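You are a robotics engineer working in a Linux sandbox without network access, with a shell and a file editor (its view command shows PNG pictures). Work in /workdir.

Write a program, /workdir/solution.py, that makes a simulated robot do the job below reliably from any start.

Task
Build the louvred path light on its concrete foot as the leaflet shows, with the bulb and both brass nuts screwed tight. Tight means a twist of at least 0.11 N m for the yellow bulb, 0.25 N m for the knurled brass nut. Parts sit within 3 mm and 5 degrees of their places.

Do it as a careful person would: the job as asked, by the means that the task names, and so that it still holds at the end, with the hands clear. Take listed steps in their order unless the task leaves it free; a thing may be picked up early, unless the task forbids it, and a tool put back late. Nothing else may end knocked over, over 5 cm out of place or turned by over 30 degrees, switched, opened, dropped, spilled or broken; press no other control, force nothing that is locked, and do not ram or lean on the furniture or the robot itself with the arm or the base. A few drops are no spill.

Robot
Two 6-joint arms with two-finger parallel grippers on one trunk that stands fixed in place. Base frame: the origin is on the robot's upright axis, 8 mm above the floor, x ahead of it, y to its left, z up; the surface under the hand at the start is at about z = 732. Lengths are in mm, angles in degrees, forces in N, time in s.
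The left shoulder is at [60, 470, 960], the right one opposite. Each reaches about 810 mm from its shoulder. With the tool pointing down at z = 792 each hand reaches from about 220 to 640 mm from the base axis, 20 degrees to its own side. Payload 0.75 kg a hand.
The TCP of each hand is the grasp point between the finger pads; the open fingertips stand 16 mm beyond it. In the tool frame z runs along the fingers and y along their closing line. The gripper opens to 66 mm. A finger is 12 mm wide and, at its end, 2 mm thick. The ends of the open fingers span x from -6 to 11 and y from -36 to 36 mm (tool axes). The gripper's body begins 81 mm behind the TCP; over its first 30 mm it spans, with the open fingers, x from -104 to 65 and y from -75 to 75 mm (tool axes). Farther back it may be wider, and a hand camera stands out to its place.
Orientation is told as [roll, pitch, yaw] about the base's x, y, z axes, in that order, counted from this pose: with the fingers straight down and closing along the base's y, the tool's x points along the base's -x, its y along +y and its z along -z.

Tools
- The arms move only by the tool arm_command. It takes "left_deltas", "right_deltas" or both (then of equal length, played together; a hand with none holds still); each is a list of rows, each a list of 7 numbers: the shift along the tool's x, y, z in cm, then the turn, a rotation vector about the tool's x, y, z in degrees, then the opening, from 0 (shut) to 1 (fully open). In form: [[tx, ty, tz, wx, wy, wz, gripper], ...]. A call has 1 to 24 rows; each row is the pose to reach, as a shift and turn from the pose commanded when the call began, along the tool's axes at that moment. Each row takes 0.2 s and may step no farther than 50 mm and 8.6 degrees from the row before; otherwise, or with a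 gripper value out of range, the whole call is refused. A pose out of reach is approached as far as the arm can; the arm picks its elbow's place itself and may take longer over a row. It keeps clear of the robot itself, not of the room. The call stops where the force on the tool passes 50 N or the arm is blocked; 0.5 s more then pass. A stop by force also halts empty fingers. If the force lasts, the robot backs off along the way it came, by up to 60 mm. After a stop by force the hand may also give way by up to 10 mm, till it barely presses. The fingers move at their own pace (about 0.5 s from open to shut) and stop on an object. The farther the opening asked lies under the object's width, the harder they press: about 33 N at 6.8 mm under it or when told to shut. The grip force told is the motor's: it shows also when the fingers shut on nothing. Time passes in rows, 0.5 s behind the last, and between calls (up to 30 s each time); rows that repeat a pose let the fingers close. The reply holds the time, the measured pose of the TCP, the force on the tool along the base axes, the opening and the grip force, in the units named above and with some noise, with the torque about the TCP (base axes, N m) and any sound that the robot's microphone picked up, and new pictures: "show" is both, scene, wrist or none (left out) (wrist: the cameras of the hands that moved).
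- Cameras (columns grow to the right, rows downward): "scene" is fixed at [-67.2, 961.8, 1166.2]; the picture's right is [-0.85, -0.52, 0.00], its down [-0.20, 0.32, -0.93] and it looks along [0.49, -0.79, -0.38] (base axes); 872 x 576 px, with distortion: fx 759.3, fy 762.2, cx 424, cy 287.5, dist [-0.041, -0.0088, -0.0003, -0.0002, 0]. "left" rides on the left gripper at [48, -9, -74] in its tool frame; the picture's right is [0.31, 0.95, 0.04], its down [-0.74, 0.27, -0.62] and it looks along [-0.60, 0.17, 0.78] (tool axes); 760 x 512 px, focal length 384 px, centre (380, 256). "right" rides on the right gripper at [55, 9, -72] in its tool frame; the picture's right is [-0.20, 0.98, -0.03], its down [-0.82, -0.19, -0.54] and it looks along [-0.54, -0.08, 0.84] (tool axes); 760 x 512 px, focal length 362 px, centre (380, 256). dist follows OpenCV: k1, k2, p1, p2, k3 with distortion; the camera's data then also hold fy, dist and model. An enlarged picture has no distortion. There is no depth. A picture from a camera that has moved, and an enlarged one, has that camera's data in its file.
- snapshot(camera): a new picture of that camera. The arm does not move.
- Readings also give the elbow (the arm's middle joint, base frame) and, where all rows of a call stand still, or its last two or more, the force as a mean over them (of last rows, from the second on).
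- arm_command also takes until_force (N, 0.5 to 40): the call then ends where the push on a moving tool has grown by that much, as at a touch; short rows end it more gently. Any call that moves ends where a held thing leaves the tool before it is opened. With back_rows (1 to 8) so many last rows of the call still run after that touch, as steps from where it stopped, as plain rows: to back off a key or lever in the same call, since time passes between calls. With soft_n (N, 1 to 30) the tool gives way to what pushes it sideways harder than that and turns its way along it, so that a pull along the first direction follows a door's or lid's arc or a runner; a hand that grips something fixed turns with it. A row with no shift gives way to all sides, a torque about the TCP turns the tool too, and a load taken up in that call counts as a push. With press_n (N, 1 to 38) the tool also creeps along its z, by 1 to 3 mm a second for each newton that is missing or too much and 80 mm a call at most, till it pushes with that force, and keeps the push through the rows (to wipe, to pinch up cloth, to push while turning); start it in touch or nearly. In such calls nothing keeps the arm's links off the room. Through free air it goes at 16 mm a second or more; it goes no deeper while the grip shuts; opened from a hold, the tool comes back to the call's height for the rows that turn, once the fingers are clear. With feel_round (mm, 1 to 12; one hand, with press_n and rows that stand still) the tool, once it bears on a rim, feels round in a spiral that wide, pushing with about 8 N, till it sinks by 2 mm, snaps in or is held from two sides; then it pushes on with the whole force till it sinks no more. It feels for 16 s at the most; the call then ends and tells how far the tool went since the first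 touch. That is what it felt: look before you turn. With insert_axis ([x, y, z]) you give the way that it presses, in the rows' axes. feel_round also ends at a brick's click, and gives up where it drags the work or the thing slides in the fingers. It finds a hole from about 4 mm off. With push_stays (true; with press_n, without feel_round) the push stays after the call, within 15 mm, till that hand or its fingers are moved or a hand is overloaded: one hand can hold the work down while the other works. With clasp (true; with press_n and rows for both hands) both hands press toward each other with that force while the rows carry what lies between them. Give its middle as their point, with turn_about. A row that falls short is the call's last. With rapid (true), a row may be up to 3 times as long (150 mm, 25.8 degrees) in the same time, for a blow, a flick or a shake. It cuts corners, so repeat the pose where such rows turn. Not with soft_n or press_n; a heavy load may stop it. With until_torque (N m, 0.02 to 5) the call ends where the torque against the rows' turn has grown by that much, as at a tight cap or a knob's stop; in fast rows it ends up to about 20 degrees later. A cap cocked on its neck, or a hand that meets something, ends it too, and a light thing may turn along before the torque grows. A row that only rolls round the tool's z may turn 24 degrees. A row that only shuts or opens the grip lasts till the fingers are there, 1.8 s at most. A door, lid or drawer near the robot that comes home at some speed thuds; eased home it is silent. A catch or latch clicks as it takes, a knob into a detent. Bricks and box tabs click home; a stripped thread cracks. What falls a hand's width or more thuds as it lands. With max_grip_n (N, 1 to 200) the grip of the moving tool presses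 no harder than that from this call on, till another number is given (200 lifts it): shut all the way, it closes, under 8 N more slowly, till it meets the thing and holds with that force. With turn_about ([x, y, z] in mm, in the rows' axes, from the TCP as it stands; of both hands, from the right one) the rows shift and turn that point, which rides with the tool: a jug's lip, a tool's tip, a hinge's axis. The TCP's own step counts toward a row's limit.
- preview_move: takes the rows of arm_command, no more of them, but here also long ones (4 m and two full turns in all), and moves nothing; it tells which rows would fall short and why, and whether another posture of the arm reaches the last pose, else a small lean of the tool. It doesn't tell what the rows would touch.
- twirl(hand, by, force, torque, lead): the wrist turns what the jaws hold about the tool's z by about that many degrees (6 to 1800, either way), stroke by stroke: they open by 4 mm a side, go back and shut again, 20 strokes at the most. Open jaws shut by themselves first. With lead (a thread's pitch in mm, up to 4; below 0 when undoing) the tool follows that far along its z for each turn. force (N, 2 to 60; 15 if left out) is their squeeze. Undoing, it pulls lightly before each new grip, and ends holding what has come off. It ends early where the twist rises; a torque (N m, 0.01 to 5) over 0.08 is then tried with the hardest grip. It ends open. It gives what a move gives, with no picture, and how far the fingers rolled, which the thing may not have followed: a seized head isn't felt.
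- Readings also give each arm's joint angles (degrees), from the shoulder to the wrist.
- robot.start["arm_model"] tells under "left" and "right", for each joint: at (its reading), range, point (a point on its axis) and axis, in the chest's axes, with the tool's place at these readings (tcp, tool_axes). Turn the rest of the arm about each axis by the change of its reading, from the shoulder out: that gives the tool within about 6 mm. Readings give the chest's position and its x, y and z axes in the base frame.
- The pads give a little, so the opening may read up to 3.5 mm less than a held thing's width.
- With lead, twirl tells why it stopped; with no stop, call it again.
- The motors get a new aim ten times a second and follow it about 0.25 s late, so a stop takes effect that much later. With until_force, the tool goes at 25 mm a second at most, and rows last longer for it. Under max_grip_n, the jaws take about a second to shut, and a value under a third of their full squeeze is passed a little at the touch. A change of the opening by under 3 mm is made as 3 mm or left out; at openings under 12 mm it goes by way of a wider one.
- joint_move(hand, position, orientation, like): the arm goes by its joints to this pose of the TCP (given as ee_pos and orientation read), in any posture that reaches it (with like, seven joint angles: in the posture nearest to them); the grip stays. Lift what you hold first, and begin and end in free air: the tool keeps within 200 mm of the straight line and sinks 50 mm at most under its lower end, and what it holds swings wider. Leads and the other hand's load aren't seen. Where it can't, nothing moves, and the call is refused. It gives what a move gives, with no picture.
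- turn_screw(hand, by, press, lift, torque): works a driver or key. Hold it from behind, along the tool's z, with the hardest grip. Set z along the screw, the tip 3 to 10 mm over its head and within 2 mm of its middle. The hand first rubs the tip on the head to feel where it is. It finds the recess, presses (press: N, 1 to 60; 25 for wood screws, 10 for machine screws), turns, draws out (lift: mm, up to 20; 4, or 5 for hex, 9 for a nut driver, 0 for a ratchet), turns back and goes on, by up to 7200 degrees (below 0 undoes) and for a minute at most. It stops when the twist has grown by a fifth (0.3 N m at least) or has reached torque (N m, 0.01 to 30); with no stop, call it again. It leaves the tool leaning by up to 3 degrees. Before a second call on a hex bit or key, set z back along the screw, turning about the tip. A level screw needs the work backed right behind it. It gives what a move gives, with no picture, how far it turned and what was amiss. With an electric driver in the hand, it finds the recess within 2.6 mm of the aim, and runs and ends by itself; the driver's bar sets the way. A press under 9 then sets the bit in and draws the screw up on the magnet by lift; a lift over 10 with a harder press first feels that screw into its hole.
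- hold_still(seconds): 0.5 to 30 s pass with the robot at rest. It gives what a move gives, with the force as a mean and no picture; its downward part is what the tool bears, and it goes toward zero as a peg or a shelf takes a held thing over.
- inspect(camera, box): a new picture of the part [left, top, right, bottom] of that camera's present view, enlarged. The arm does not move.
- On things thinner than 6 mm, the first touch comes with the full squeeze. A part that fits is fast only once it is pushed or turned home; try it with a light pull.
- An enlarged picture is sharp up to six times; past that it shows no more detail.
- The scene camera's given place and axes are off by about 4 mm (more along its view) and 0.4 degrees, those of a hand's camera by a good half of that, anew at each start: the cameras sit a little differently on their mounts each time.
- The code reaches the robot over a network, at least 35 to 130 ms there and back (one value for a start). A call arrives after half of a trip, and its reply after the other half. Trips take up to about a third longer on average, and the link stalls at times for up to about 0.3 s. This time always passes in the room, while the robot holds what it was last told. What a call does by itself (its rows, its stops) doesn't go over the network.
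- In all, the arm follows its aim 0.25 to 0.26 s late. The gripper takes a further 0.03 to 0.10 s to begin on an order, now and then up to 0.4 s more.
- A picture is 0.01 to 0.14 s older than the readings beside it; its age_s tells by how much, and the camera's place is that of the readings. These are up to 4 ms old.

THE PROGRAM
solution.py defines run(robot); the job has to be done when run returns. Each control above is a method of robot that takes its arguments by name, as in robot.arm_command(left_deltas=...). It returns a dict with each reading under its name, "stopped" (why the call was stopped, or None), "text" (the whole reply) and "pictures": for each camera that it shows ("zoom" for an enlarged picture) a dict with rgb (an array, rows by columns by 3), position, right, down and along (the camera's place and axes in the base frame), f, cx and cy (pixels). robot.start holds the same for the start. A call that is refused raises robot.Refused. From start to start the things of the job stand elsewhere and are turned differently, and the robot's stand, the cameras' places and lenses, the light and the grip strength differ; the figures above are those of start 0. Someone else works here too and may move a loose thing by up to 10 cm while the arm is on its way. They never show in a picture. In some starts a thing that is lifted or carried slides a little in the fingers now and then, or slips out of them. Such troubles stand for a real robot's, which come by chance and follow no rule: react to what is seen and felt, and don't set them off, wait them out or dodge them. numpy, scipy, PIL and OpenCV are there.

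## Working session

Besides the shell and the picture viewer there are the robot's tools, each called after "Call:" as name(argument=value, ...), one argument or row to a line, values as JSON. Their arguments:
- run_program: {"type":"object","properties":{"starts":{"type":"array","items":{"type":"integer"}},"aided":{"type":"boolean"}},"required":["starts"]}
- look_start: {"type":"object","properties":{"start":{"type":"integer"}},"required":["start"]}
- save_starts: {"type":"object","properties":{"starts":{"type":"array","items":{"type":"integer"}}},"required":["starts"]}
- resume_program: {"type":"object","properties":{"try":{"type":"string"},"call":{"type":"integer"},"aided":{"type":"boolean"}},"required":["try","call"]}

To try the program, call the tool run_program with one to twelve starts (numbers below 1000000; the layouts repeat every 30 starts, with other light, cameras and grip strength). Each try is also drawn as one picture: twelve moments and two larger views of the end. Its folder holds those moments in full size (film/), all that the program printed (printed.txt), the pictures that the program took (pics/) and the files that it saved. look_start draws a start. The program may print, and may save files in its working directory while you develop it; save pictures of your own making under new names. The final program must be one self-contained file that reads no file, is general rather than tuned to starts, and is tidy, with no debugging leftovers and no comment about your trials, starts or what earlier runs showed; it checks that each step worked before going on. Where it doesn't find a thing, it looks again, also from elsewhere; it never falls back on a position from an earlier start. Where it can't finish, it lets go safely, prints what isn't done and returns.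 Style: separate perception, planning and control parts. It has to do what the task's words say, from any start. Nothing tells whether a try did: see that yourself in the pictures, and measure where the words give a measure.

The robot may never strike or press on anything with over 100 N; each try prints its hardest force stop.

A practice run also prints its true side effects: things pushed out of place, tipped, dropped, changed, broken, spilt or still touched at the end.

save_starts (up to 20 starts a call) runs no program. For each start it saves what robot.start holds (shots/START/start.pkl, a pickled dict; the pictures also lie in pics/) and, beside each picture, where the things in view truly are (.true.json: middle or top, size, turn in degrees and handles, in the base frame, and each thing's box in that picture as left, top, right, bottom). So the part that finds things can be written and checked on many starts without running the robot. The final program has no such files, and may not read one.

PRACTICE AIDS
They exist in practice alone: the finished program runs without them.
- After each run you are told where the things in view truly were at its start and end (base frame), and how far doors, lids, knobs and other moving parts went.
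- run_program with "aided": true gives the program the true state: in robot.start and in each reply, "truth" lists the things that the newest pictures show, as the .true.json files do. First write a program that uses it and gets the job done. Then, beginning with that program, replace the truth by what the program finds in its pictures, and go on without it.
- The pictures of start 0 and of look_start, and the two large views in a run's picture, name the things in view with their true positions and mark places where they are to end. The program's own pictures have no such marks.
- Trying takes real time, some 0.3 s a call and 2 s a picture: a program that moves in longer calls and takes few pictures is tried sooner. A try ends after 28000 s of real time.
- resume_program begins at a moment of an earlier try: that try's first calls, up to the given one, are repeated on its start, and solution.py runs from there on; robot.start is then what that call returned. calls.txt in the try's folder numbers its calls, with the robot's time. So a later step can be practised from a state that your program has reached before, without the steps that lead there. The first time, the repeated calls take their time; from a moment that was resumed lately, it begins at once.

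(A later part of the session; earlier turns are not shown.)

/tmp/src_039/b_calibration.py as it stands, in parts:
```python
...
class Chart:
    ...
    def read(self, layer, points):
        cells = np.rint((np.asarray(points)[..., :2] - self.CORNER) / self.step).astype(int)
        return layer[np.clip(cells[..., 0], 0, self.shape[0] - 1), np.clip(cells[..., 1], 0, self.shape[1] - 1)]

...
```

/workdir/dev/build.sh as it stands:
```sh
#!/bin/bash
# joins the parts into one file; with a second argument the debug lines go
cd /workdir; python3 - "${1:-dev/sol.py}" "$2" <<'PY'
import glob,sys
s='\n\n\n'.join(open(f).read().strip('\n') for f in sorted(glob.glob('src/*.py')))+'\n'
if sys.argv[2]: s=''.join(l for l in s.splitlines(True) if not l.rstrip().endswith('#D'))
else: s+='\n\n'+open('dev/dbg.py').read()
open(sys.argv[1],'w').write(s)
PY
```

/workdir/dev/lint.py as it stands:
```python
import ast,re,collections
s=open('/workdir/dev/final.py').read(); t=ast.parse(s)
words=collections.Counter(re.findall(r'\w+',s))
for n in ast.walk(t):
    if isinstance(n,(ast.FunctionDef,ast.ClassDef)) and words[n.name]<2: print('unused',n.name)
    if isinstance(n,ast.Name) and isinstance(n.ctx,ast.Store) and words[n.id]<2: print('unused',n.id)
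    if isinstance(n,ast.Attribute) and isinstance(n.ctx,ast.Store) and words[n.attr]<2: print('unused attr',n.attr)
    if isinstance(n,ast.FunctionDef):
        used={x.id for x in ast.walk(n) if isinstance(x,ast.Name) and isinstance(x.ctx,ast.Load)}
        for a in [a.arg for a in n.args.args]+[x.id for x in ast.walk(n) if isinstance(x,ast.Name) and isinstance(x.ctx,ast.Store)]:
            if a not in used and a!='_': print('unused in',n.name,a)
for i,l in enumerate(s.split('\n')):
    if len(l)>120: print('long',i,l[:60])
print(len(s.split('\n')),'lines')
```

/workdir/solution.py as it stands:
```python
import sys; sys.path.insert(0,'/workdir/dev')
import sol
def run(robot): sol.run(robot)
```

Call:
run_program(
  starts=[29,27,20],
)

```text
start 29: the program ran to its end; ended at 1953 s after 1652 calls; force stops 0; side effects: none; picture: runs/066_start29/film.png
truly, at the start (base frame, mm): concrete lamp foot middle [461.0, -65.0, 827.0], turned -85.0 degrees; tinted lamp jar middle [664.0, -68.0, 774.0], turned -98.0 degrees; white spacer tube middle [385.0, -286.0, 773.0], turned 76.0 degrees; white spacer tube middle [425.0, 26.0, 773.0], turned -1.0 degrees; green louvre ring middle [376.0, 188.0, 767.0], turned 13.0 degrees; white spacer tube middle [407.0, -185.0, 773.0], turned -59.0 degrees; white spacer tube middle [612.0, -125.0, 761.0], turned -75.0 degrees; green louvre ring middle [627.0, 199.0, 763.0], turned 66.0 degrees; white spacer tube middle [314.0, -250.0, 773.0], turned 147.0 degrees; white spacer tube middle [493.0, -202.0, 773.0], turned 99.0 degrees; black lamp hood middle [529.0, -407.0, 779.0], turned 115.0 degrees; yellow bulb middle [309.0, -142.0, 775.0], turned 87.0 degrees; knurled brass nut middle [443.0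, -217.0, 766.0], turned 105.0 degrees; knurled brass nut middle [395.0, -339.0, 766.0], turned -14.0 degrees; path light board middle [453.0, -88.0, 759.0], turned -93.0 degrees; red work t-shirt middle [787.0, -425.0, 791.0], its own corners (two of the hem, then the upper outer ends) [[784.0, -331.0, 751.0], [805.0, -437.0, 749.0], [663.0, -337.0, 759.0], [850.0, -360.0, 749.0]], the middle of its top edge [749.0, -533.0, 752.0], 12% lying open
truly, at the end (base frame, mm): concrete lamp foot middle [406.0, 179.0, 827.0], turned -91.0 degrees; green louvre ring middle [406.0, 180.0, 818.0], turned -92.0 degrees; green louvre ring middle [406.0, 179.0, 848.0], turned 89.0 degrees; white spacer tube middle [407.0, 222.0, 840.0], turned 86.0 degrees; black lamp hood middle [407.0, 179.0, 893.0], turned -91.0 degrees; knurled brass nut middle [405.0, 136.0, 895.0], turned -175.0 degrees; knurled brass nut middle [407.0, 221.0, 895.0], turned 29.0 degrees; black lamp holder middle [566.0, 468.0, 775.0], turned -53.0 degrees; black lamp holder middle [606.0, 414.0, 775.0], turned -53.0 degrees; amber bulb middle [630.0, 515.0, 778.0], turned -53.0 degrees; four-hole block middle [616.0, 463.0, 757.0], turned -53.0 degrees; amber bulb middle [669.0, 461.0, 778.0], turned -53.0 degrees; wooden lamp foot middle [651.0, 652.0, 775.0], turned -93.0 degrees
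The path light is built; the bulb and both nuts are tight.

start 27: the program ran to its end; ended at 1655 s after 1530 calls; force stops 0; side effects: none; picture: runs/066_start27/film.png
truly, at the start (base frame, mm): concrete lamp foot middle [450.0, 86.0, 830.0], turned -81.0 degrees; tinted lamp jar middle [564.0, 62.0, 804.0], turned 92.0 degrees; white spacer tube middle [335.0, -223.0, 775.0], turned -108.0 degrees; white spacer tube middle [315.0, -148.0, 775.0], turned -112.0 degrees; green louvre ring middle [322.0, 390.0, 766.0], turned -88.0 degrees; white spacer tube middle [457.0, -269.0, 763.0], turned -65.0 degrees; white spacer tube middle [333.0, 146.0, 775.0], turned -74.0 degrees; green louvre ring middle [556.0, 358.0, 769.0], turned 70.0 degrees; white spacer tube middle [482.0, 174.0, 775.0], turned 158.0 degrees; white spacer tube middle [335.0, -6.0, 775.0], turned -114.0 degrees; black lamp hood middle [555.0, -68.0, 783.0], turned -4.0 degrees; yellow bulb middle [353.0, 246.0, 777.0], turned -122.0 degrees; knurled brass nut middle [465.0, -229.0, 768.0], turned 15.0 degrees; knurled brass nut middle [401.0, -208.0, 768.0], turned 55.0 degrees; path light board middle [445.0, 85.0, 761.0], turned -90.0 degrees
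truly, at the end (base frame, mm): concrete lamp foot middle [391.0, 119.0, 830.0], turned -82.0 degrees; white spacer tube middle [396.0, 76.0, 843.0], turned 16.0 degrees; green louvre ring middle [390.0, 118.0, 821.0], turned -83.0 degrees; white spacer tube middle [396.0, 76.0, 874.0], turned -104.0 degrees; green louvre ring middle [390.0, 118.0, 852.0], turned 97.0 degrees; white spacer tube middle [396.0, 76.0, 812.0], turned 38.0 degrees; black lamp hood middle [390.0, 119.0, 897.0], turned -83.0 degrees; knurled brass nut middle [396.0, 76.0, 899.0], turned 53.0 degrees; knurled brass nut middle [385.0, 162.0, 899.0], turned 94.0 degrees; black lamp holder middle [606.0, 605.0, 777.0], turned -123.0 degrees; amber bulb middle [673.0, 561.0, 780.0], turned -123.0 degrees; black lamp holder middle [644.0, 662.0, 777.0], turned -123.0 degrees; four-hole block middle [656.0, 613.0, 759.0], turned -123.0 degrees; amber bulb middle [711.0, 618.0, 780.0], turned -123.0 degrees
The path light is built; the bulb and both nuts are tight.

start 20: the program ran to its end; ended at 2128 s after 1657 calls; force stops 0; side effects: none; picture: runs/066_start20/film.png
truly, at the start (base frame, mm): concrete lamp foot middle [566.0, -57.0, 816.0], turned 21.0 degrees; tinted lamp jar middle [488.0, 104.0, 789.0], turned 176.0 degrees; white spacer tube middle [281.0, -52.0, 746.0], turned -59.0 degrees; white spacer tube middle [292.0, -285.0, 758.0], turned 29.0 degrees; green louvre ring middle [412.0, 298.0, 752.0], turned 87.0 degrees; white spacer tube middle [337.0, -367.0, 739.0], turned 167.0 degrees; white spacer tube middle [351.0, 3.0, 758.0], turned 30.0 degrees; green louvre ring middle [588.0, 259.0, 752.0], turned -133.0 degrees; white spacer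 tube middle [377.0, -338.0, 758.0], turned 18.0 degrees; white spacer tube middle [252.0, -241.0, 758.0], turned 173.0 degrees; black lamp hood middle [485.0, -235.0, 767.0], turned -148.0 degrees; yellow bulb middle [432.0, 147.0, 758.0], turned 41.0 degrees; knurled brass nut middle [312.0, -111.0, 751.0], turned -6.0 degrees; knurled brass nut middle [372.0, -276.0, 751.0], turned 180.0 degrees; path light board middle [459.0, -16.0, 744.0], turned -104.0 degrees; red work t-shirt middle [722.0, -411.0, 775.0], its own corners (two of the hem, then the upper outer ends) [[737.0, -318.0, 735.0], [737.0, -426.0, 733.0], [617.0, -301.0, 744.0], [797.0, -359.0, 733.0]], the middle of its top edge [663.0, -510.0, 736.0], 12% lying open
truly, at the end (base frame, mm): concrete lamp foot middle [445.0, 163.0, 816.0], turned 9.0 degrees; green louvre ring middle [446.0, 163.0, 839.0], turned -172.0 degrees; green louvre ring middle [445.0, 163.0, 806.0], turned -171.0 degrees; black lamp hood middle [444.0, 162.0, 886.0], turned -171.0 degrees; knurled brass nut middle [400.0, 156.0, 888.0], turned 117.0 degrees; knurled brass nut middle [489.0, 170.0, 888.0], turned -139.0 degrees; red work t-shirt middle [722.0, -411.0, 775.0], its own corners (two of the hem, then the upper outer ends) [[737.0, -318.0, 735.0], [737.0, -426.0, 733.0], [617.0, -301.0, 744.0], [797.0, -359.0, 733.0]], the middle of its top edge [663.0, -510.0, 736.0], 12% lying open; black lamp holder middle [709.0, 533.0, 761.0], turned -79.0 degrees; black lamp holder middle [722.0, 463.0, 761.0], turned -79.0 degrees
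The path light is built; the bulb and both nuts are tight.
```

```bash
cd /workdir; cut -c1-150 dev/b.txt; cat dev/sm; dev/sm 066 | cut -c1-260; grep -h "lifted" runs/066*/log.txt | grep -v "(0.0 0.0 30.0)"
```

```text
1 ok 28s takes 14 ['slide left [425.3 208.7 749.1] [ 0.  0. -0.]']
3 ok 37s takes 18 ['slide left [492.2 235.  754.4] [-0.  0.  0.]']
5 ok 84s takes 17 ['slide left [406.7 186.4 751.1] [ 0. -0.  0.]']
7 ok 78s takes 17 ['slide left [492.7 287.2 743.2] [-0.1 -0.  -0. ]']
9 ok 61s takes 14 []
11 ok 69s takes 14 ['slide left [435.5 232.2 742.6] [ 0.   0.1 -0. ]']
13 ok 77s takes 15 ['slide left [423.3 229.2 750. ] [ 0.   0.1 -0. ]']
15 ok 81s takes 23 ['slide left [453.5 132.2 754. ] [-0.1  0.2  0. ]', 'slide left [441.7 124.5 754. ] [ 0.  0. -0.]']
17 ok 44s takes 13 ['slide left [450.7 274.1 745.5] [0.1 0.1 0. ]']
19 ok 29s takes 15 ['slide left [423.  215.5 759.5] [-0.1  0.  -0. ]']
#!/bin/bash
for d in /workdir/runs/$1_start*; do echo "== ${d##*start}"; grep -E "TROUBLE|tight|gone" $d/log.txt | awk '/tight\?/{if($4>0.1) print $1,$2,$3,$4,$5; next} /tight /{next} {print}' | cut -c1-130; done
== 20
106 TROUBLE stopped in row 2 (left hand): the held thing left the tool; the commanded pose is now the measured one
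112 TROUBLE the foot is not where it was
131    gone tube (369.2 -354.8 756.9) 0.31
131    gone foot (559.3 -55.1 814.5) 0.00
155 TROUBLE the bulb has moved
510 TROUBLE stopped in row 13 (left hand): the held thing left the tool; the commanded pose is now the measured one
510 TROUBLE the ring slipped out
531    gone ring (400.5 304.5 778.5) 0.01
640 TROUBLE the tube is not where it was
659    gone tube (327.1 -22.1 757.3) 0.07
693 TROUBLE the tube did not go onto its seat
1010 TROUBLE the hood slid in the fingers
1299 tight? 30 0.36 28
1599 tight? 30 0.25 20
1644 tight? 45 0.34 20
== 27
48 TROUBLE the bulb has moved
264 tight? 30 0.13 7
332 TROUBLE the jar did not go onto its seat
377 TROUBLE the jar did not go onto its seat
1152 tight? 30 0.34 38
1517 tight? 30 0.34 39
== 29
120 TROUBLE the bulb has moved
608 TROUBLE the tube is not where it was
627    gone tube (408.1 -188.4 772.8) 0.02
1273 tight? 30 0.31 29
1325 tight? 45 0.36 29
440   lifted (-0.3 -1.0 1.4) (-7.7 18.5 30.0)
```

```bash
cd /workdir && awk '$1>=300 && $1<=425' runs/066_start27/log.txt | cut -c1-150; echo; awk '$1>=425 && $1<=442' runs/066_start29/log.txt | cut -c1-150; grep -h " take" runs/066_start27/log.txt | cut -c1-80; grep -h " tight " runs/066*/log.txt | cut -c1-130
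```

```text
303   foot (-0.3 0.2 0.3) (-0.0 -0.0 -0.7) 0.79 0.76 0.81 #13 #14
304   seat bulb (-0.4 -0.2 1.0) 0.51 0.81 #15
304 MARK jar t 347.90
304 take jar (566.1 61.2 804.2) 0.67 left True
306   look jar (-0.5 -0.0 0.4) 0.49 0.66 #16
311   closed in (-0.6 -0.5 0.2)
312   grasped w 53.4 33.1 F[-10.0, 6.5, 0.6] T[-0.12, -0.16, 0.04] 
314   lifted (-0.4 1.1 2.1) (0.0 0.0 30.0)
315   load jar (-0.1 -0.4 0.2) (0.1 -0.1 -0.3) 0.69 #17
317   load jar (0.8 0.2 -1.5) (-0.2 -0.5 0.4) 0.54 #18
318    at 108.90 (0.7 -0.2 2.1) 3.10
319    at 93.90 (-0.0 0.2 0.3) 3.90
320    at 78.90 (-0.0 0.3 -1.3) 2.80
321    at 63.90 (0.8 0.4 -0.2) 3.30
322    at 60.00 (0.5 -0.3 1.6) 2.10
323    at 55.00 (0.0 -0.5 -0.1) 3.30
324   load jar (-0.0 0.0 -0.1) (-0.0 0.6 0.1) 0.48 #19
325    at 51.00 (-0.6 -0.3 -1.5) 2.60
326    at 48.00 (-0.5 -1.0 -0.3) 4.10
327    at 45.00 (-0.5 -0.8 0.4) 3.40
328    at 42.00 (-0.6 -0.4 -2.5) 10.50
329    at 39.00 (-0.9 0.6 -5.4) 17.60
330    at 36.50 (-0.8 1.8 -7.7) 19.20
330   reached 44.14 37.50
332 TROUBLE the jar did not go onto its seat
334   load jar (0.8 -0.2 -1.0) (-0.1 0.1 0.2) 0.55 #20
341   closed in (2.6 -2.5 4.5)
347   look jar (1.6 -1.0 -0.6) 0.08 0.74 #21
347 station (0.0 0.0 0.0) []
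351   foot (0.2 -0.1 -0.2) (-0.0 0.1 0.1) 0.81 0.77 0.81 #22 #23
351 take jar (435.6 273.0 803.5) 0.16 left True
353   look jar (-0.2 -1.6 0.5) 0.52 0.64 #24
358   closed in (0.4 -0.1 0.1)
359   grasped w 53.6 32.7 F[-2.3, 1.5, 4.2] T[-0.11, -0.17, 0.01] 
361   lifted (-0.0 0.5 1.7) (0.0 0.0 30.0)
362   load jar (0.1 -0.2 -0.7) (0.5 -0.2 0.0) 0.65 #25
364   load jar (1.3 0.0 -1.7) (-0.4 0.7 0.0) 0.53 #26
364   lamp (0.0 0.0 0.0) 0.70 270
365    at 109.70 (0.6 -1.0 1.5) 2.80
366    at 94.70 (-0.4 -0.5 -0.7) 3.10
367    at 79.70 (-0.7 -0.4 0.3) 4.10
368    at 64.70 (0.4 0.4 -1.4) 3.50
369    at 60.00 (0.4 0.5 0.5) 4.30
370    at 55.00 (0.8 -0.7 0.2) 3.60
371   load jar (-0.0 -0.0 0.4) (0.0 -0.0 -0.0) 0.61 #27
372    at 51.00 (0.8 -0.7 -0.2) 3.90
373    at 48.00 (0.1 -0.1 -0.6) 4.00
374    at 45.00 (-0.5 0.5 -3.6) 13.00
375    at 42.00 (-1.7 1.2 -6.6) 20.30
375   reached 48.52 37.50
377 TROUBLE the jar did not go onto its seat
379   load jar (-0.2 0.2 1.2) (-1.6 -1.9 -0.1) 0.52 #28
387   closed in (-0.2 1.1 4.7)
393   look jar (-2.2 -0.4 0.4) 0.29 0.64 #29
393 station (0.0 0.0 0.0) []
397   foot (0.2 -0.3 0.0) (-0.0 -0.0 0.0) 0.81 0.76 0.82 #30 #31
397 take jar (431.8 273.6 804.4) 0.20 left True
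399   look jar (-0.2 0.1 0.1) 0.55 0.64 #32
404   closed in (-0.5 1.2 -1.1)
405   grasped w 53.6 33.0 F[-1.7, 1.9, 3.2] T[0.04, 0.17, 0.03] 
407   lifted (-1.1 0.7 1.6) (0.0 0.0 30.0)
408   load jar (-0.1 -0.2 0.9) (-0.2 -2.1 -0.0) 0.66 #33
410   load jar (-0.2 0.0 0.1) (0.1 -0.0 0.0) 0.71 #34
410   lamp (0.0 0.0 0.0) 0.75 278
411    at 107.90 (-0.1 0.4 -0.1) 3.00
412    at 92.90 (-0.1 -0.0 0.9) 4.10
413    at 77.90 (0.5 -0.6 0.1) 4.30
414    at 60.00 (0.3 -0.4 -0.6) 3.60
415    at 55.00 (-0.2 0.3 -0.3) 3.40
416   load jar (-0.2 -0.0 0.2) (0.2 0.1 0.0) 0.69 #35
417    at 51.00 (0.1 -0.0 0.2) 3.30
418    at 48.00 (0.5 -0.4 0.1) 2.50
419    at 45.00 (0.2 0.1 0.8) 3.10
420    at 42.00 (0.3 0.1 -0.6) 2.90
421    at 39.00 (-0.2 0.9 -0.1) 3.50
422    at 36.50 (-0.2 0.7 -1.3) 3.80
422   reached 37.82 37.50

430   closed in (0.1 -0.9 0.4)
436   look tube (0.4 0.4 0.2) 0.08 0.76 #30
436 take jar (666.0 -74.5 773.8) 2.15 right False
438   look jar (1.0 0.3 -0.3) 0.42 0.66 #31
46 take bulb (355.1 246.6 777.5) 0.43 left True
48 take bulb (370.7 236.0 778.2) 1.85 left True
304 take jar (566.1 61.2 804.2) 0.67 left True
351 take jar (435.6 273.0 803.5) 0.16 left True
397 take jar (431.8 273.6 804.4) 0.20 left True
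429 take tube (335.0 146.5 775.1) 0.75 left True
469 take tube (484.3 173.7 775.1) 0.38 left True
512 take ring (324.3 390.1 765.8) 0.29 left True
539 take tube (336.5 -5.4 774.7) 0.34 left True
576 take tube (316.2 -147.9 774.7) 1.00 left True
618 take ring (558.8 358.1 769.3) 0.32 left True
646 take tube (336.4 -222.2 774.8) 0.17 right False
673 take tube (337.8 10.4 774.8) 0.33 left True
708 take tube (458.1 -268.6 763.9) 0.26 right False
734 take tube (337.2 10.9 774.9) 0.33 left True
773 take hood (556.8 -68.5 783.1) 2.20 left True
802 take nut (402.4 -207.7 768.1) 0.18 right False
828 take nut (325.5 -61.5 768.2) 0.67 left True
1164 take nut (466.4 -228.6 768.3) 0.20 right False
1189 take nut (325.8 -60.7 768.3) 0.63 left True
292   tight 45 0.00 0.00 0.00 0.13 0.13 0.36 (0.1 0.4 -1.8) 
1639   tight 30 0.27 0.30 0.27 0.32 0.30 0.32 0.29 0.35 0.33 0.34 0.40 0.42 (-0.2 0.8 -1.6) 
```

View /workdir/runs/066_start29/film.png

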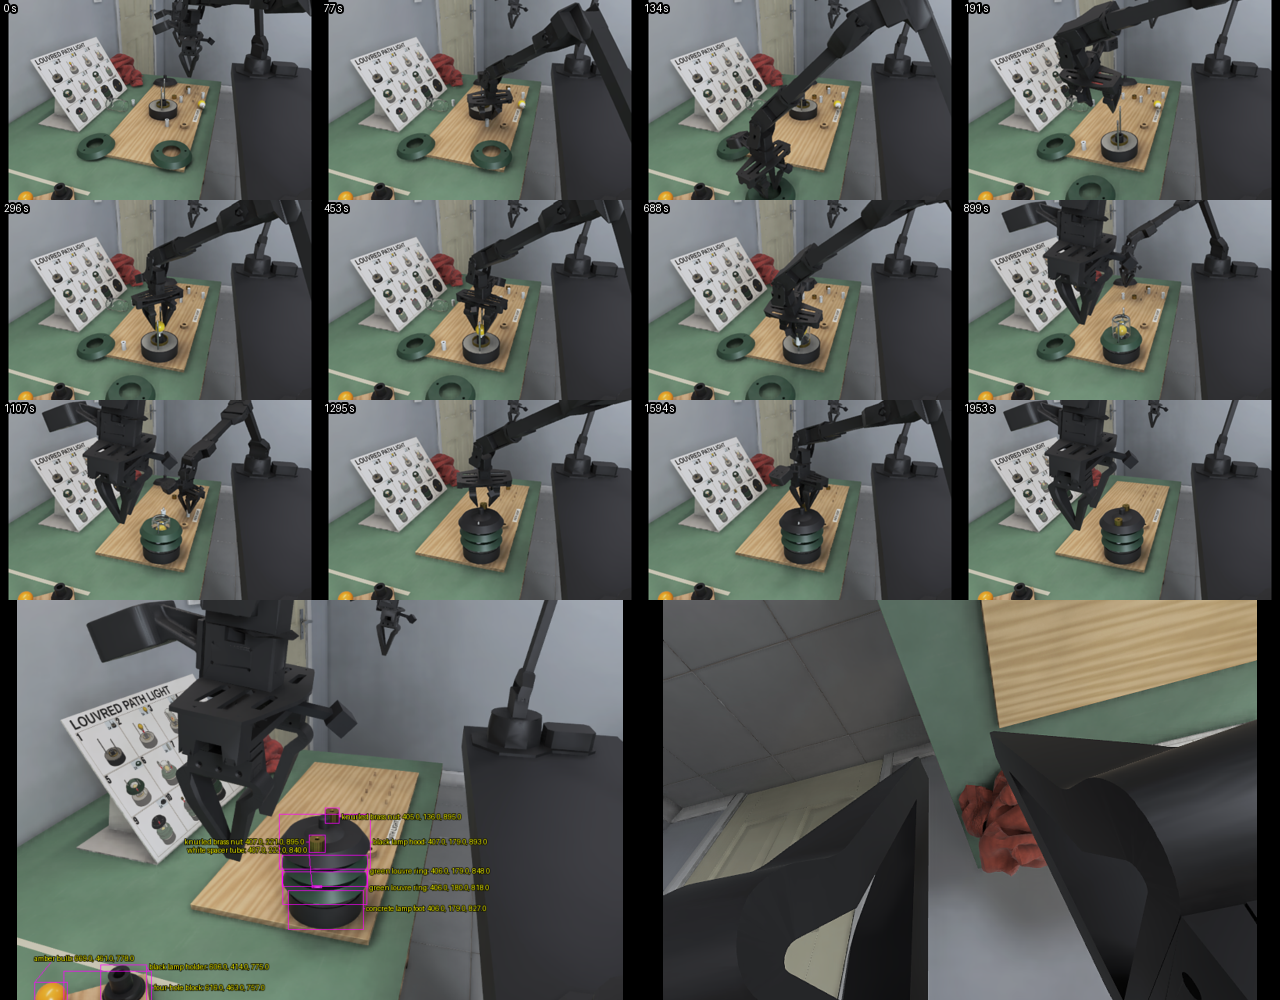

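```bash
cd /workdir && dev/build.sh dev/final.py final && python3 dev/lint.py; dev/build.sh solution.py final && cp solution.py /tmp/final_067.py && awk 'length>120' solution.py; grep -n "#D\|say(\|DBG\|open(" solution.py; python3 -c "import ast;ast.parse(open('solution.py').read())"; wc -l solution.py; ls runs | sed 's/.*start//' | sort -nu | tr '\n' ' '
```

```text
unused in greenness blue
unused in edginess red
unused in edginess blue
unused in cue_volume layer
unused in cue_volume layer
2665 lines
2664 solution.py
0 1 2 3 4 5 6 7 8 9 10 11 12 13 14 15 16 17 18 19 20 21 22 23 24 25 26 27 28 29 31 32 33 34 35 36 37 38 39 40 41 42 43 44 45 46 47 48 49 60 61 62 63 72 75 79 92 
```

Call:
run_program(
  starts=[55,56,57,58,59],
)

```text
start 55: the program ran to its end; ended at 864 s after 269 calls; force stops 0; side effects: pl bulb on the floor; picture: runs/067_start55/film.png
truly, at the start (base frame, mm): concrete lamp foot middle [521.0, 172.0, 823.0], turned -88.0 degrees; tinted lamp jar middle [614.0, 236.0, 798.0], turned -26.0 degrees; white spacer tube middle [466.0, -143.0, 759.0], turned 108.0 degrees; white spacer tube middle [555.0, 276.0, 770.0], turned 164.0 degrees; green louvre ring middle [415.0, 419.0, 764.0], turned 106.0 degrees; white spacer tube middle [425.0, -22.0, 770.0], turned 4.0 degrees; white spacer tube middle [356.0, -68.0, 770.0], turned -161.0 degrees; green louvre ring middle [650.0, 483.0, 760.0], turned -68.0 degrees; white spacer tube middle [360.0, 14.0, 770.0], turned -157.0 degrees; white spacer tube middle [375.0, 155.0, 770.0], turned 97.0 degrees; black lamp hood middle [564.0, -21.0, 778.0], turned -54.0 degrees; yellow bulb middle [352.0, 234.0, 772.0], turned 96.0 degrees; knurled brass nut middle [381.0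, -144.0, 752.0], turned -25.0 degrees; knurled brass nut middle [430.0, -58.0, 763.0], turned 170.0 degrees; path light board middle [486.0, 190.0, 756.0], turned -93.0 degrees
truly, at the end (base frame, mm): concrete lamp foot middle [458.0, 251.0, 823.0], turned -89.0 degrees; tinted lamp jar middle [614.0, 236.0, 798.0], turned -26.0 degrees; white spacer tube middle [466.0, -143.0, 759.0], turned 108.0 degrees; white spacer tube middle [555.0, 276.0, 770.0], turned 164.0 degrees; green louvre ring middle [415.0, 419.0, 764.0], turned 106.0 degrees; white spacer tube middle [425.0, -22.0, 770.0], turned 4.0 degrees; white spacer tube middle [356.0, -68.0, 770.0], turned -161.0 degrees; green louvre ring middle [650.0, 483.0, 760.0], turned -68.0 degrees; white spacer tube middle [360.0, 14.0, 770.0], turned -157.0 degrees; white spacer tube middle [375.0, 155.0, 770.0], turned 97.0 degrees; black lamp hood middle [564.0, -21.0, 778.0], turned -54.0 degrees; knurled brass nut middle [381.0, -144.0, 752.0], turned -25.0 degrees; knurled brass nut middle [430.0, -58.0, 763.0], turned 170.0 degrees; path light board middle [486.0, 190.0, 756.0], turned -93.0 degrees
Stopped because no bulb is to be seen. Not done: bulb, jar, tube, tube, ring, tube, tube, ring, tube, tube, hood, nut, nut.

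start 56: the program ran to its end; ended at 1429 s after 1338 calls; force stops 0; side effects: none; picture: runs/067_start56/film.png
truly, at the start (base frame, mm): concrete lamp foot middle [481.0, 37.0, 817.0], turned -85.0 degrees; tinted lamp jar middle [585.0, 119.0, 792.0], turned -6.0 degrees; white spacer tube middle [497.0, 195.0, 763.0], turned -176.0 degrees; white spacer tube middle [584.0, 28.0, 763.0], turned 105.0 degrees; green louvre ring middle [379.0, 276.0, 757.0], turned 135.0 degrees; white spacer tube middle [299.0, -139.0, 763.0], turned -114.0 degrees; white spacer tube middle [446.0, 197.0, 763.0], turned 52.0 degrees; green louvre ring middle [581.0, 349.0, 757.0], turned -68.0 degrees; white spacer tube middle [333.0, 127.0, 763.0], turned -112.0 degrees; white spacer tube middle [284.0, -256.0, 751.0], turned 73.0 degrees; black lamp hood middle [501.0, -141.0, 771.0], turned -30.0 degrees; yellow bulb middle [311.0, 1.0, 765.0], turned -125.0 degrees; knurled brass nut middle [374.0, -50.0, 756.0], turned -18.0 degrees; knurled brass nut middle [362.0, -209.0, 756.0], turned 179.0 degrees; path light board middle [459.0, 67.0, 749.0], turned -101.0 degrees
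truly, at the end (base frame, mm): concrete lamp foot middle [401.0, 115.0, 817.0], turned -93.0 degrees; tinted lamp jar middle [401.0, 115.0, 829.0], turned -57.0 degrees; white spacer tube middle [403.0, 157.0, 831.0], turned 131.0 degrees; green louvre ring middle [401.0, 116.0, 808.0], turned 87.0 degrees; white spacer tube middle [402.0, 157.0, 861.0], turned -151.0 degrees; green louvre ring middle [401.0, 115.0, 839.0], turned -93.0 degrees; white spacer tube middle [403.0, 157.0, 800.0], turned 164.0 degrees; black lamp hood middle [400.0, 115.0, 884.0], turned -93.0 degrees; knurled brass nut middle [403.0, 158.0, 885.0], turned -66.0 degrees; knurled brass nut middle [398.0, 72.0, 885.0], turned -171.0 degrees; black lamp holder middle [681.0, 562.0, 765.0], turned -135.0 degrees
The path light is built; the bulb and both nuts are tight.

start 57: the program ran to its end; ended at 1480 s after 1414 calls; force stops 0; side effects: none; picture: runs/067_start57/film.png
truly, at the start (base frame, mm): concrete lamp foot middle [450.0, 86.0, 830.0], turned -81.0 degrees; tinted lamp jar middle [564.0, 62.0, 804.0], turned 92.0 degrees; white spacer tube middle [335.0, -223.0, 775.0], turned -108.0 degrees; white spacer tube middle [315.0, -148.0, 775.0], turned -112.0 degrees; green louvre ring middle [322.0, 390.0, 766.0], turned -88.0 degrees; white spacer tube middle [457.0, -269.0, 763.0], turned -65.0 degrees; white spacer tube middle [333.0, 146.0, 775.0], turned -74.0 degrees; green louvre ring middle [556.0, 358.0, 769.0], turned 70.0 degrees; white spacer tube middle [482.0, 174.0, 775.0], turned 158.0 degrees; white spacer tube middle [335.0, -6.0, 775.0], turned -114.0 degrees; black lamp hood middle [555.0, -68.0, 783.0], turned -4.0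 degrees; yellow bulb middle [353.0, 246.0, 777.0], turned -122.0 degrees; knurled brass nut middle [465.0, -229.0, 768.0], turned 15.0 degrees; knurled brass nut middle [401.0, -208.0, 768.0], turned 55.0 degrees; path light board middle [445.0, 85.0, 761.0], turned -90.0 degrees
truly, at the end (base frame, mm): concrete lamp foot middle [401.0, 113.0, 830.0], turned -85.0 degrees; tinted lamp jar middle [401.0, 112.0, 842.0], turned 23.0 degrees; white spacer tube middle [397.0, 155.0, 874.0], turned 165.0 degrees; green louvre ring middle [401.0, 113.0, 821.0], turned 94.0 degrees; white spacer tube middle [397.0, 156.0, 812.0], turned -128.0 degrees; green louvre ring middle [400.0, 112.0, 852.0], turned 95.0 degrees; white spacer tube middle [397.0, 155.0, 843.0], turned -124.0 degrees; black lamp hood middle [401.0, 112.0, 897.0], turned -85.0 degrees; knurled brass nut middle [405.0, 69.0, 899.0], turned 77.0 degrees; knurled brass nut middle [398.0, 156.0, 899.0], turned 85.0 degrees; black lamp holder middle [606.0, 605.0, 777.0], turned -123.0 degrees; amber bulb middle [673.0, 561.0, 780.0], turned -123.0 degrees; black lamp holder middle [644.0, 662.0, 777.0], turned -123.0 degrees; four-hole block middle [656.0, 613.0, 759.0], turned -123.0 degrees; amber bulb middle [711.0, 618.0, 780.0], turned -123.0 degrees
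The path light is built; the bulb and both nuts are tight.

start 58: the program ran to its end; ended at 1431 s after 1361 calls; force stops 0; side effects: none; picture: runs/067_start58/film.png
truly, at the start (base frame, mm): concrete lamp foot middle [441.0, 119.0, 813.0], turned 97.0 degrees; tinted lamp jar middle [455.0, 283.0, 788.0], turned -94.0 degrees; white spacer tube middle [441.0, -189.0, 759.0], turned 83.0 degrees; white spacer tube middle [498.0, 44.0, 759.0], turned 48.0 degrees; green louvre ring middle [298.0, 440.0, 750.0], turned 21.0 degrees; white spacer tube middle [561.0, 68.0, 759.0], turned 76.0 degrees; white spacer tube middle [299.0, -9.0, 759.0], turned -152.0 degrees; green louvre ring middle [492.0, 427.0, 754.0], turned -5.0 degrees; white spacer tube middle [265.0, 82.0, 748.0], turned -153.0 degrees; white spacer tube middle [576.0, 203.0, 748.0], turned -99.0 degrees; black lamp hood middle [495.0, -49.0, 768.0], turned -113.0 degrees; yellow bulb middle [323.0, 296.0, 762.0], turned -16.0 degrees; knurled brass nut middle [276.0, -179.0, 744.0], turned 98.0 degrees; knurled brass nut middle [386.0, -163.0, 753.0], turned -99.0 degrees; path light board middle [426.0, 121.0, 746.0], turned -87.0 degrees
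truly, at the end (base frame, mm): concrete lamp foot middle [379.0, 170.0, 813.0], turned 90.0 degrees; tinted lamp jar middle [378.0, 170.0, 825.0], turned -39.0 degrees; green louvre ring middle [379.0, 169.0, 835.0], turned 90.0 degrees; white spacer tube middle [378.0, 213.0, 857.0], turned 15.0 degrees; green louvre ring middle [379.0, 170.0, 805.0], turned -90.0 degrees; white spacer tube middle [379.0, 213.0, 796.0], turned -130.0 degrees; white spacer tube middle [379.0, 213.0, 827.0], turned 153.0 degrees; black lamp hood middle [378.0, 171.0, 879.0], turned -90.0 degrees; knurled brass nut middle [379.0, 127.0, 881.0], turned 41.0 degrees; knurled brass nut middle [379.0, 213.0, 881.0], turned -96.0 degrees; black lamp holder middle [503.0, 681.0, 762.0], turned -90.0 degrees; amber bulb middle [581.0, 680.0, 765.0], turned -90.0 degrees; four-hole block middle [540.0, 714.0, 743.0], turned -90.0 degrees
The path light is built; the bulb and both nuts are tight.

start 59: the program ran to its end; ended at 2021 s after 1754 calls; force stops 0; side effects: none; picture: runs/067_start59/film.png
truly, at the start (base frame, mm): concrete lamp foot middle [461.0, -65.0, 827.0], turned -85.0 degrees; tinted lamp jar middle [667.0, -66.0, 774.0], turned -94.0 degrees; white spacer tube middle [385.0, -286.0, 773.0], turned 76.0 degrees; white spacer tube middle [425.0, 26.0, 773.0], turned -1.0 degrees; green louvre ring middle [376.0, 188.0, 767.0], turned 13.0 degrees; white spacer tube middle [407.0, -185.0, 773.0], turned -59.0 degrees; white spacer tube middle [612.0, -125.0, 761.0], turned -75.0 degrees; green louvre ring middle [627.0, 199.0, 763.0], turned 66.0 degrees; white spacer tube middle [314.0, -250.0, 773.0], turned 147.0 degrees; white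 spacer tube middle [493.0, -202.0, 773.0], turned 99.0 degrees; black lamp hood middle [529.0, -407.0, 779.0], turned 115.0 degrees; yellow bulb middle [309.0, -142.0, 775.0], turned 87.0 degrees; knurled brass nut middle [443.0, -217.0, 766.0], turned 105.0 degrees; knurled brass nut middle [395.0, -339.0, 766.0], turned -14.0 degrees; path light board middle [453.0, -88.0, 759.0], turned -93.0 degrees
truly, at the end (base frame, mm): concrete lamp foot middle [398.0, 175.0, 827.0], turned -98.0 degrees; white spacer tube middle [404.0, 217.0, 810.0], turned -5.0 degrees; green louvre ring middle [398.0, 174.0, 818.0], turned -98.0 degrees; white spacer tube middle [404.0, 217.0, 840.0], turned -149.0 degrees; green louvre ring middle [398.0, 174.0, 848.0], turned 81.0 degrees; white spacer tube middle [403.0, 218.0, 871.0], turned 66.0 degrees; black lamp hood middle [398.0, 176.0, 893.0], turned 82.0 degrees; knurled brass nut middle [404.0, 218.0, 895.0], turned 178.0 degrees; knurled brass nut middle [393.0, 133.0, 895.0], turned 27.0 degrees; black lamp holder middle [566.0, 468.0, 775.0], turned -53.0 degrees; black lamp holder middle [606.0, 414.0, 775.0], turned -53.0 degrees; amber bulb middle [630.0, 515.0, 778.0], turned -53.0 degrees; four-hole block middle [616.0, 463.0, 757.0], turned -53.0 degrees; amber bulb middle [669.0, 461.0, 778.0], turned -53.0 degrees; wooden lamp foot middle [651.0, 652.0, 775.0], turned -93.0 degrees
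The path light is built; the bulb and both nuts are tight.
```

View /workdir/runs/067_start55/film.png

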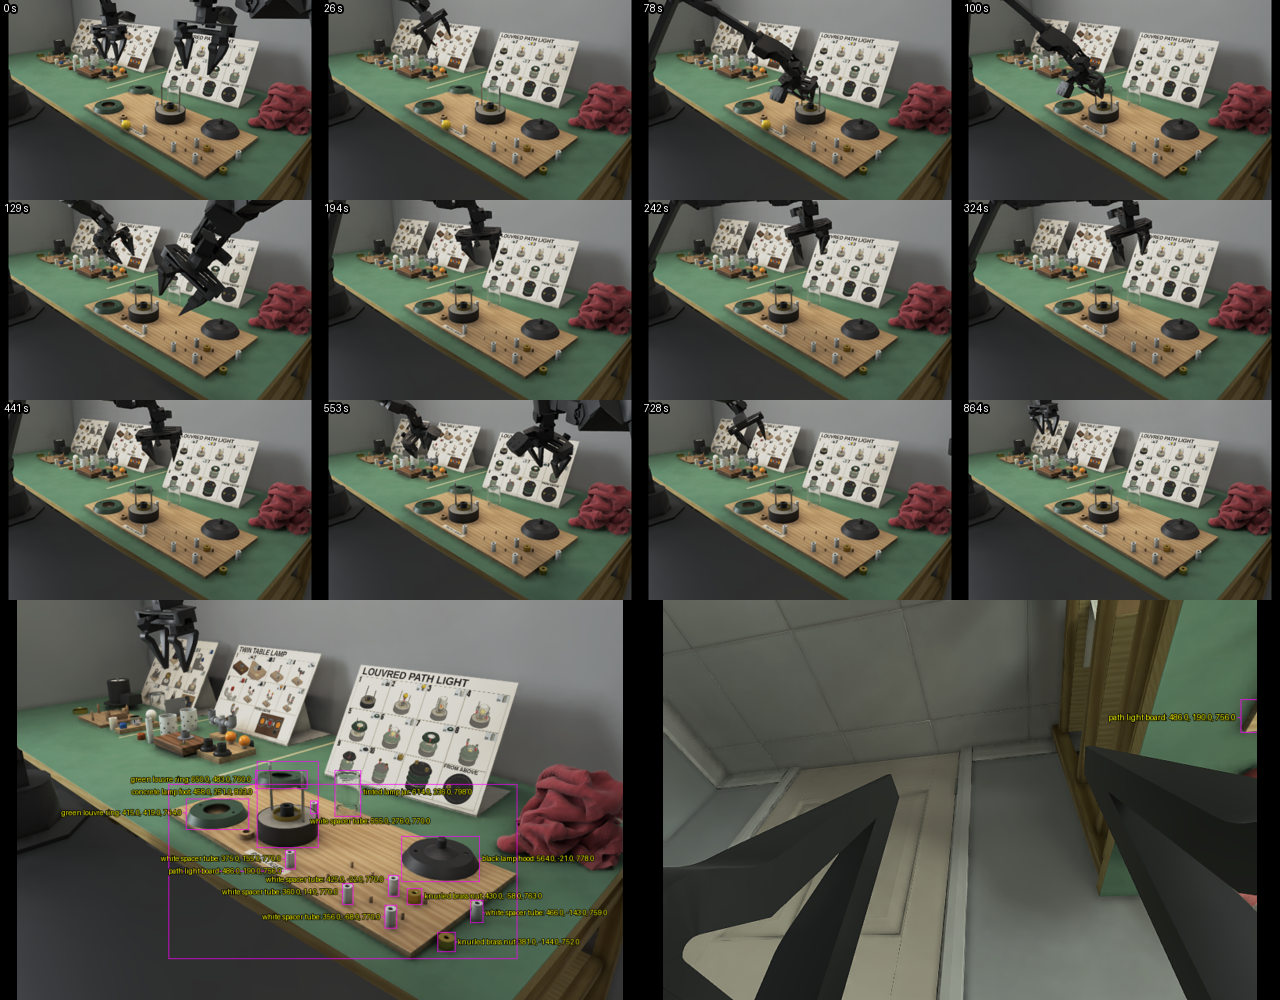

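```bash
cd /workdir; sed -n 40,72p runs/067_start55/calls.txt | tr '\n' ';'; echo; ls runs/067_start55/pics | grep zoom.png | tr '\n' ' '; cat dev/zs; ls runs/067_start55; head -c 600 runs/067_start55/trace.txt
```

```text
40 96.2 s arm_command;41 97.0 s arm_command;42 98.1 s arm_command;43 99.7 s arm_command;44 99.9 s inspect;45 104.7 s arm_command;46 104.8 s inspect;47 107.5 s arm_command;48 107.7 s inspect;49 111.2 s arm_command;50 111.3 s inspect;51 115.4 s arm_command;52 115.5 s inspect;53 118.7 s arm_command;54 121.8 s arm_command;55 125.5 s arm_command;56 126.7 s arm_command;57 129.1 s arm_command;58 131.3 s arm_command;59 133.4 s arm_command;60 135.7 s arm_command;61 138.0 s arm_command;62 140.2 s arm_command;63 142.1 s arm_command;64 144.4 s arm_command;65 146.1 s arm_command;66 148.2 s arm_command;67 150.4 s arm_command;68 153.1 s arm_command;69 155.2 s arm_command;70 159.3 s arm_command;71 162.0 s arm_command;72 193.8 s arm_command;
028_zoom.png 056_zoom.png 058_zoom.png 061_zoom.png 063_zoom.png 066_zoom.png 094_zoom.png 096_zoom.png 123_zoom.png 125_zoom.png 151_zoom.png 153_zoom.png 178_zoom.png 180_zoom.png 205_zoom.png 207_zoom.png 231_zoom.png 233_zoom.png 257_zoom.png 259_zoom.png 283_zoom.png 285_zoom.png 308_zoom.png 311_zoom.png #!/usr/bin/env python3
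import cv2,numpy as np,sys,glob
d=glob.glob('/workdir/runs/'+sys.argv[1].replace('_','_start'))[0]; ims=[]
for n in sys.argv[2:]:
    i=cv2.resize(cv2.imread(f'{d}/pics/{int(n):03d}_zoom.png'),(342,230),interpolation=cv2.INTER_AREA); i=(255*(i/255.)**.75).astype(np.uint8); cv2.putText(i,n,(3,18),0,.6,(0,255,255),2); ims.append(i)
while len(ims)%4: ims.append(ims[0]*0)
cv2.imwrite('/workdir/dev/m.png',np.vstack([np.hstack(ims[i:i+4]) for i in range(0,len(ims),4)]))
calls.txt
film
film.png
pics
printed.txt
solution.pyhead: cannot open 'runs/067_start55/trace.txt' for reading: No such file or directory
```

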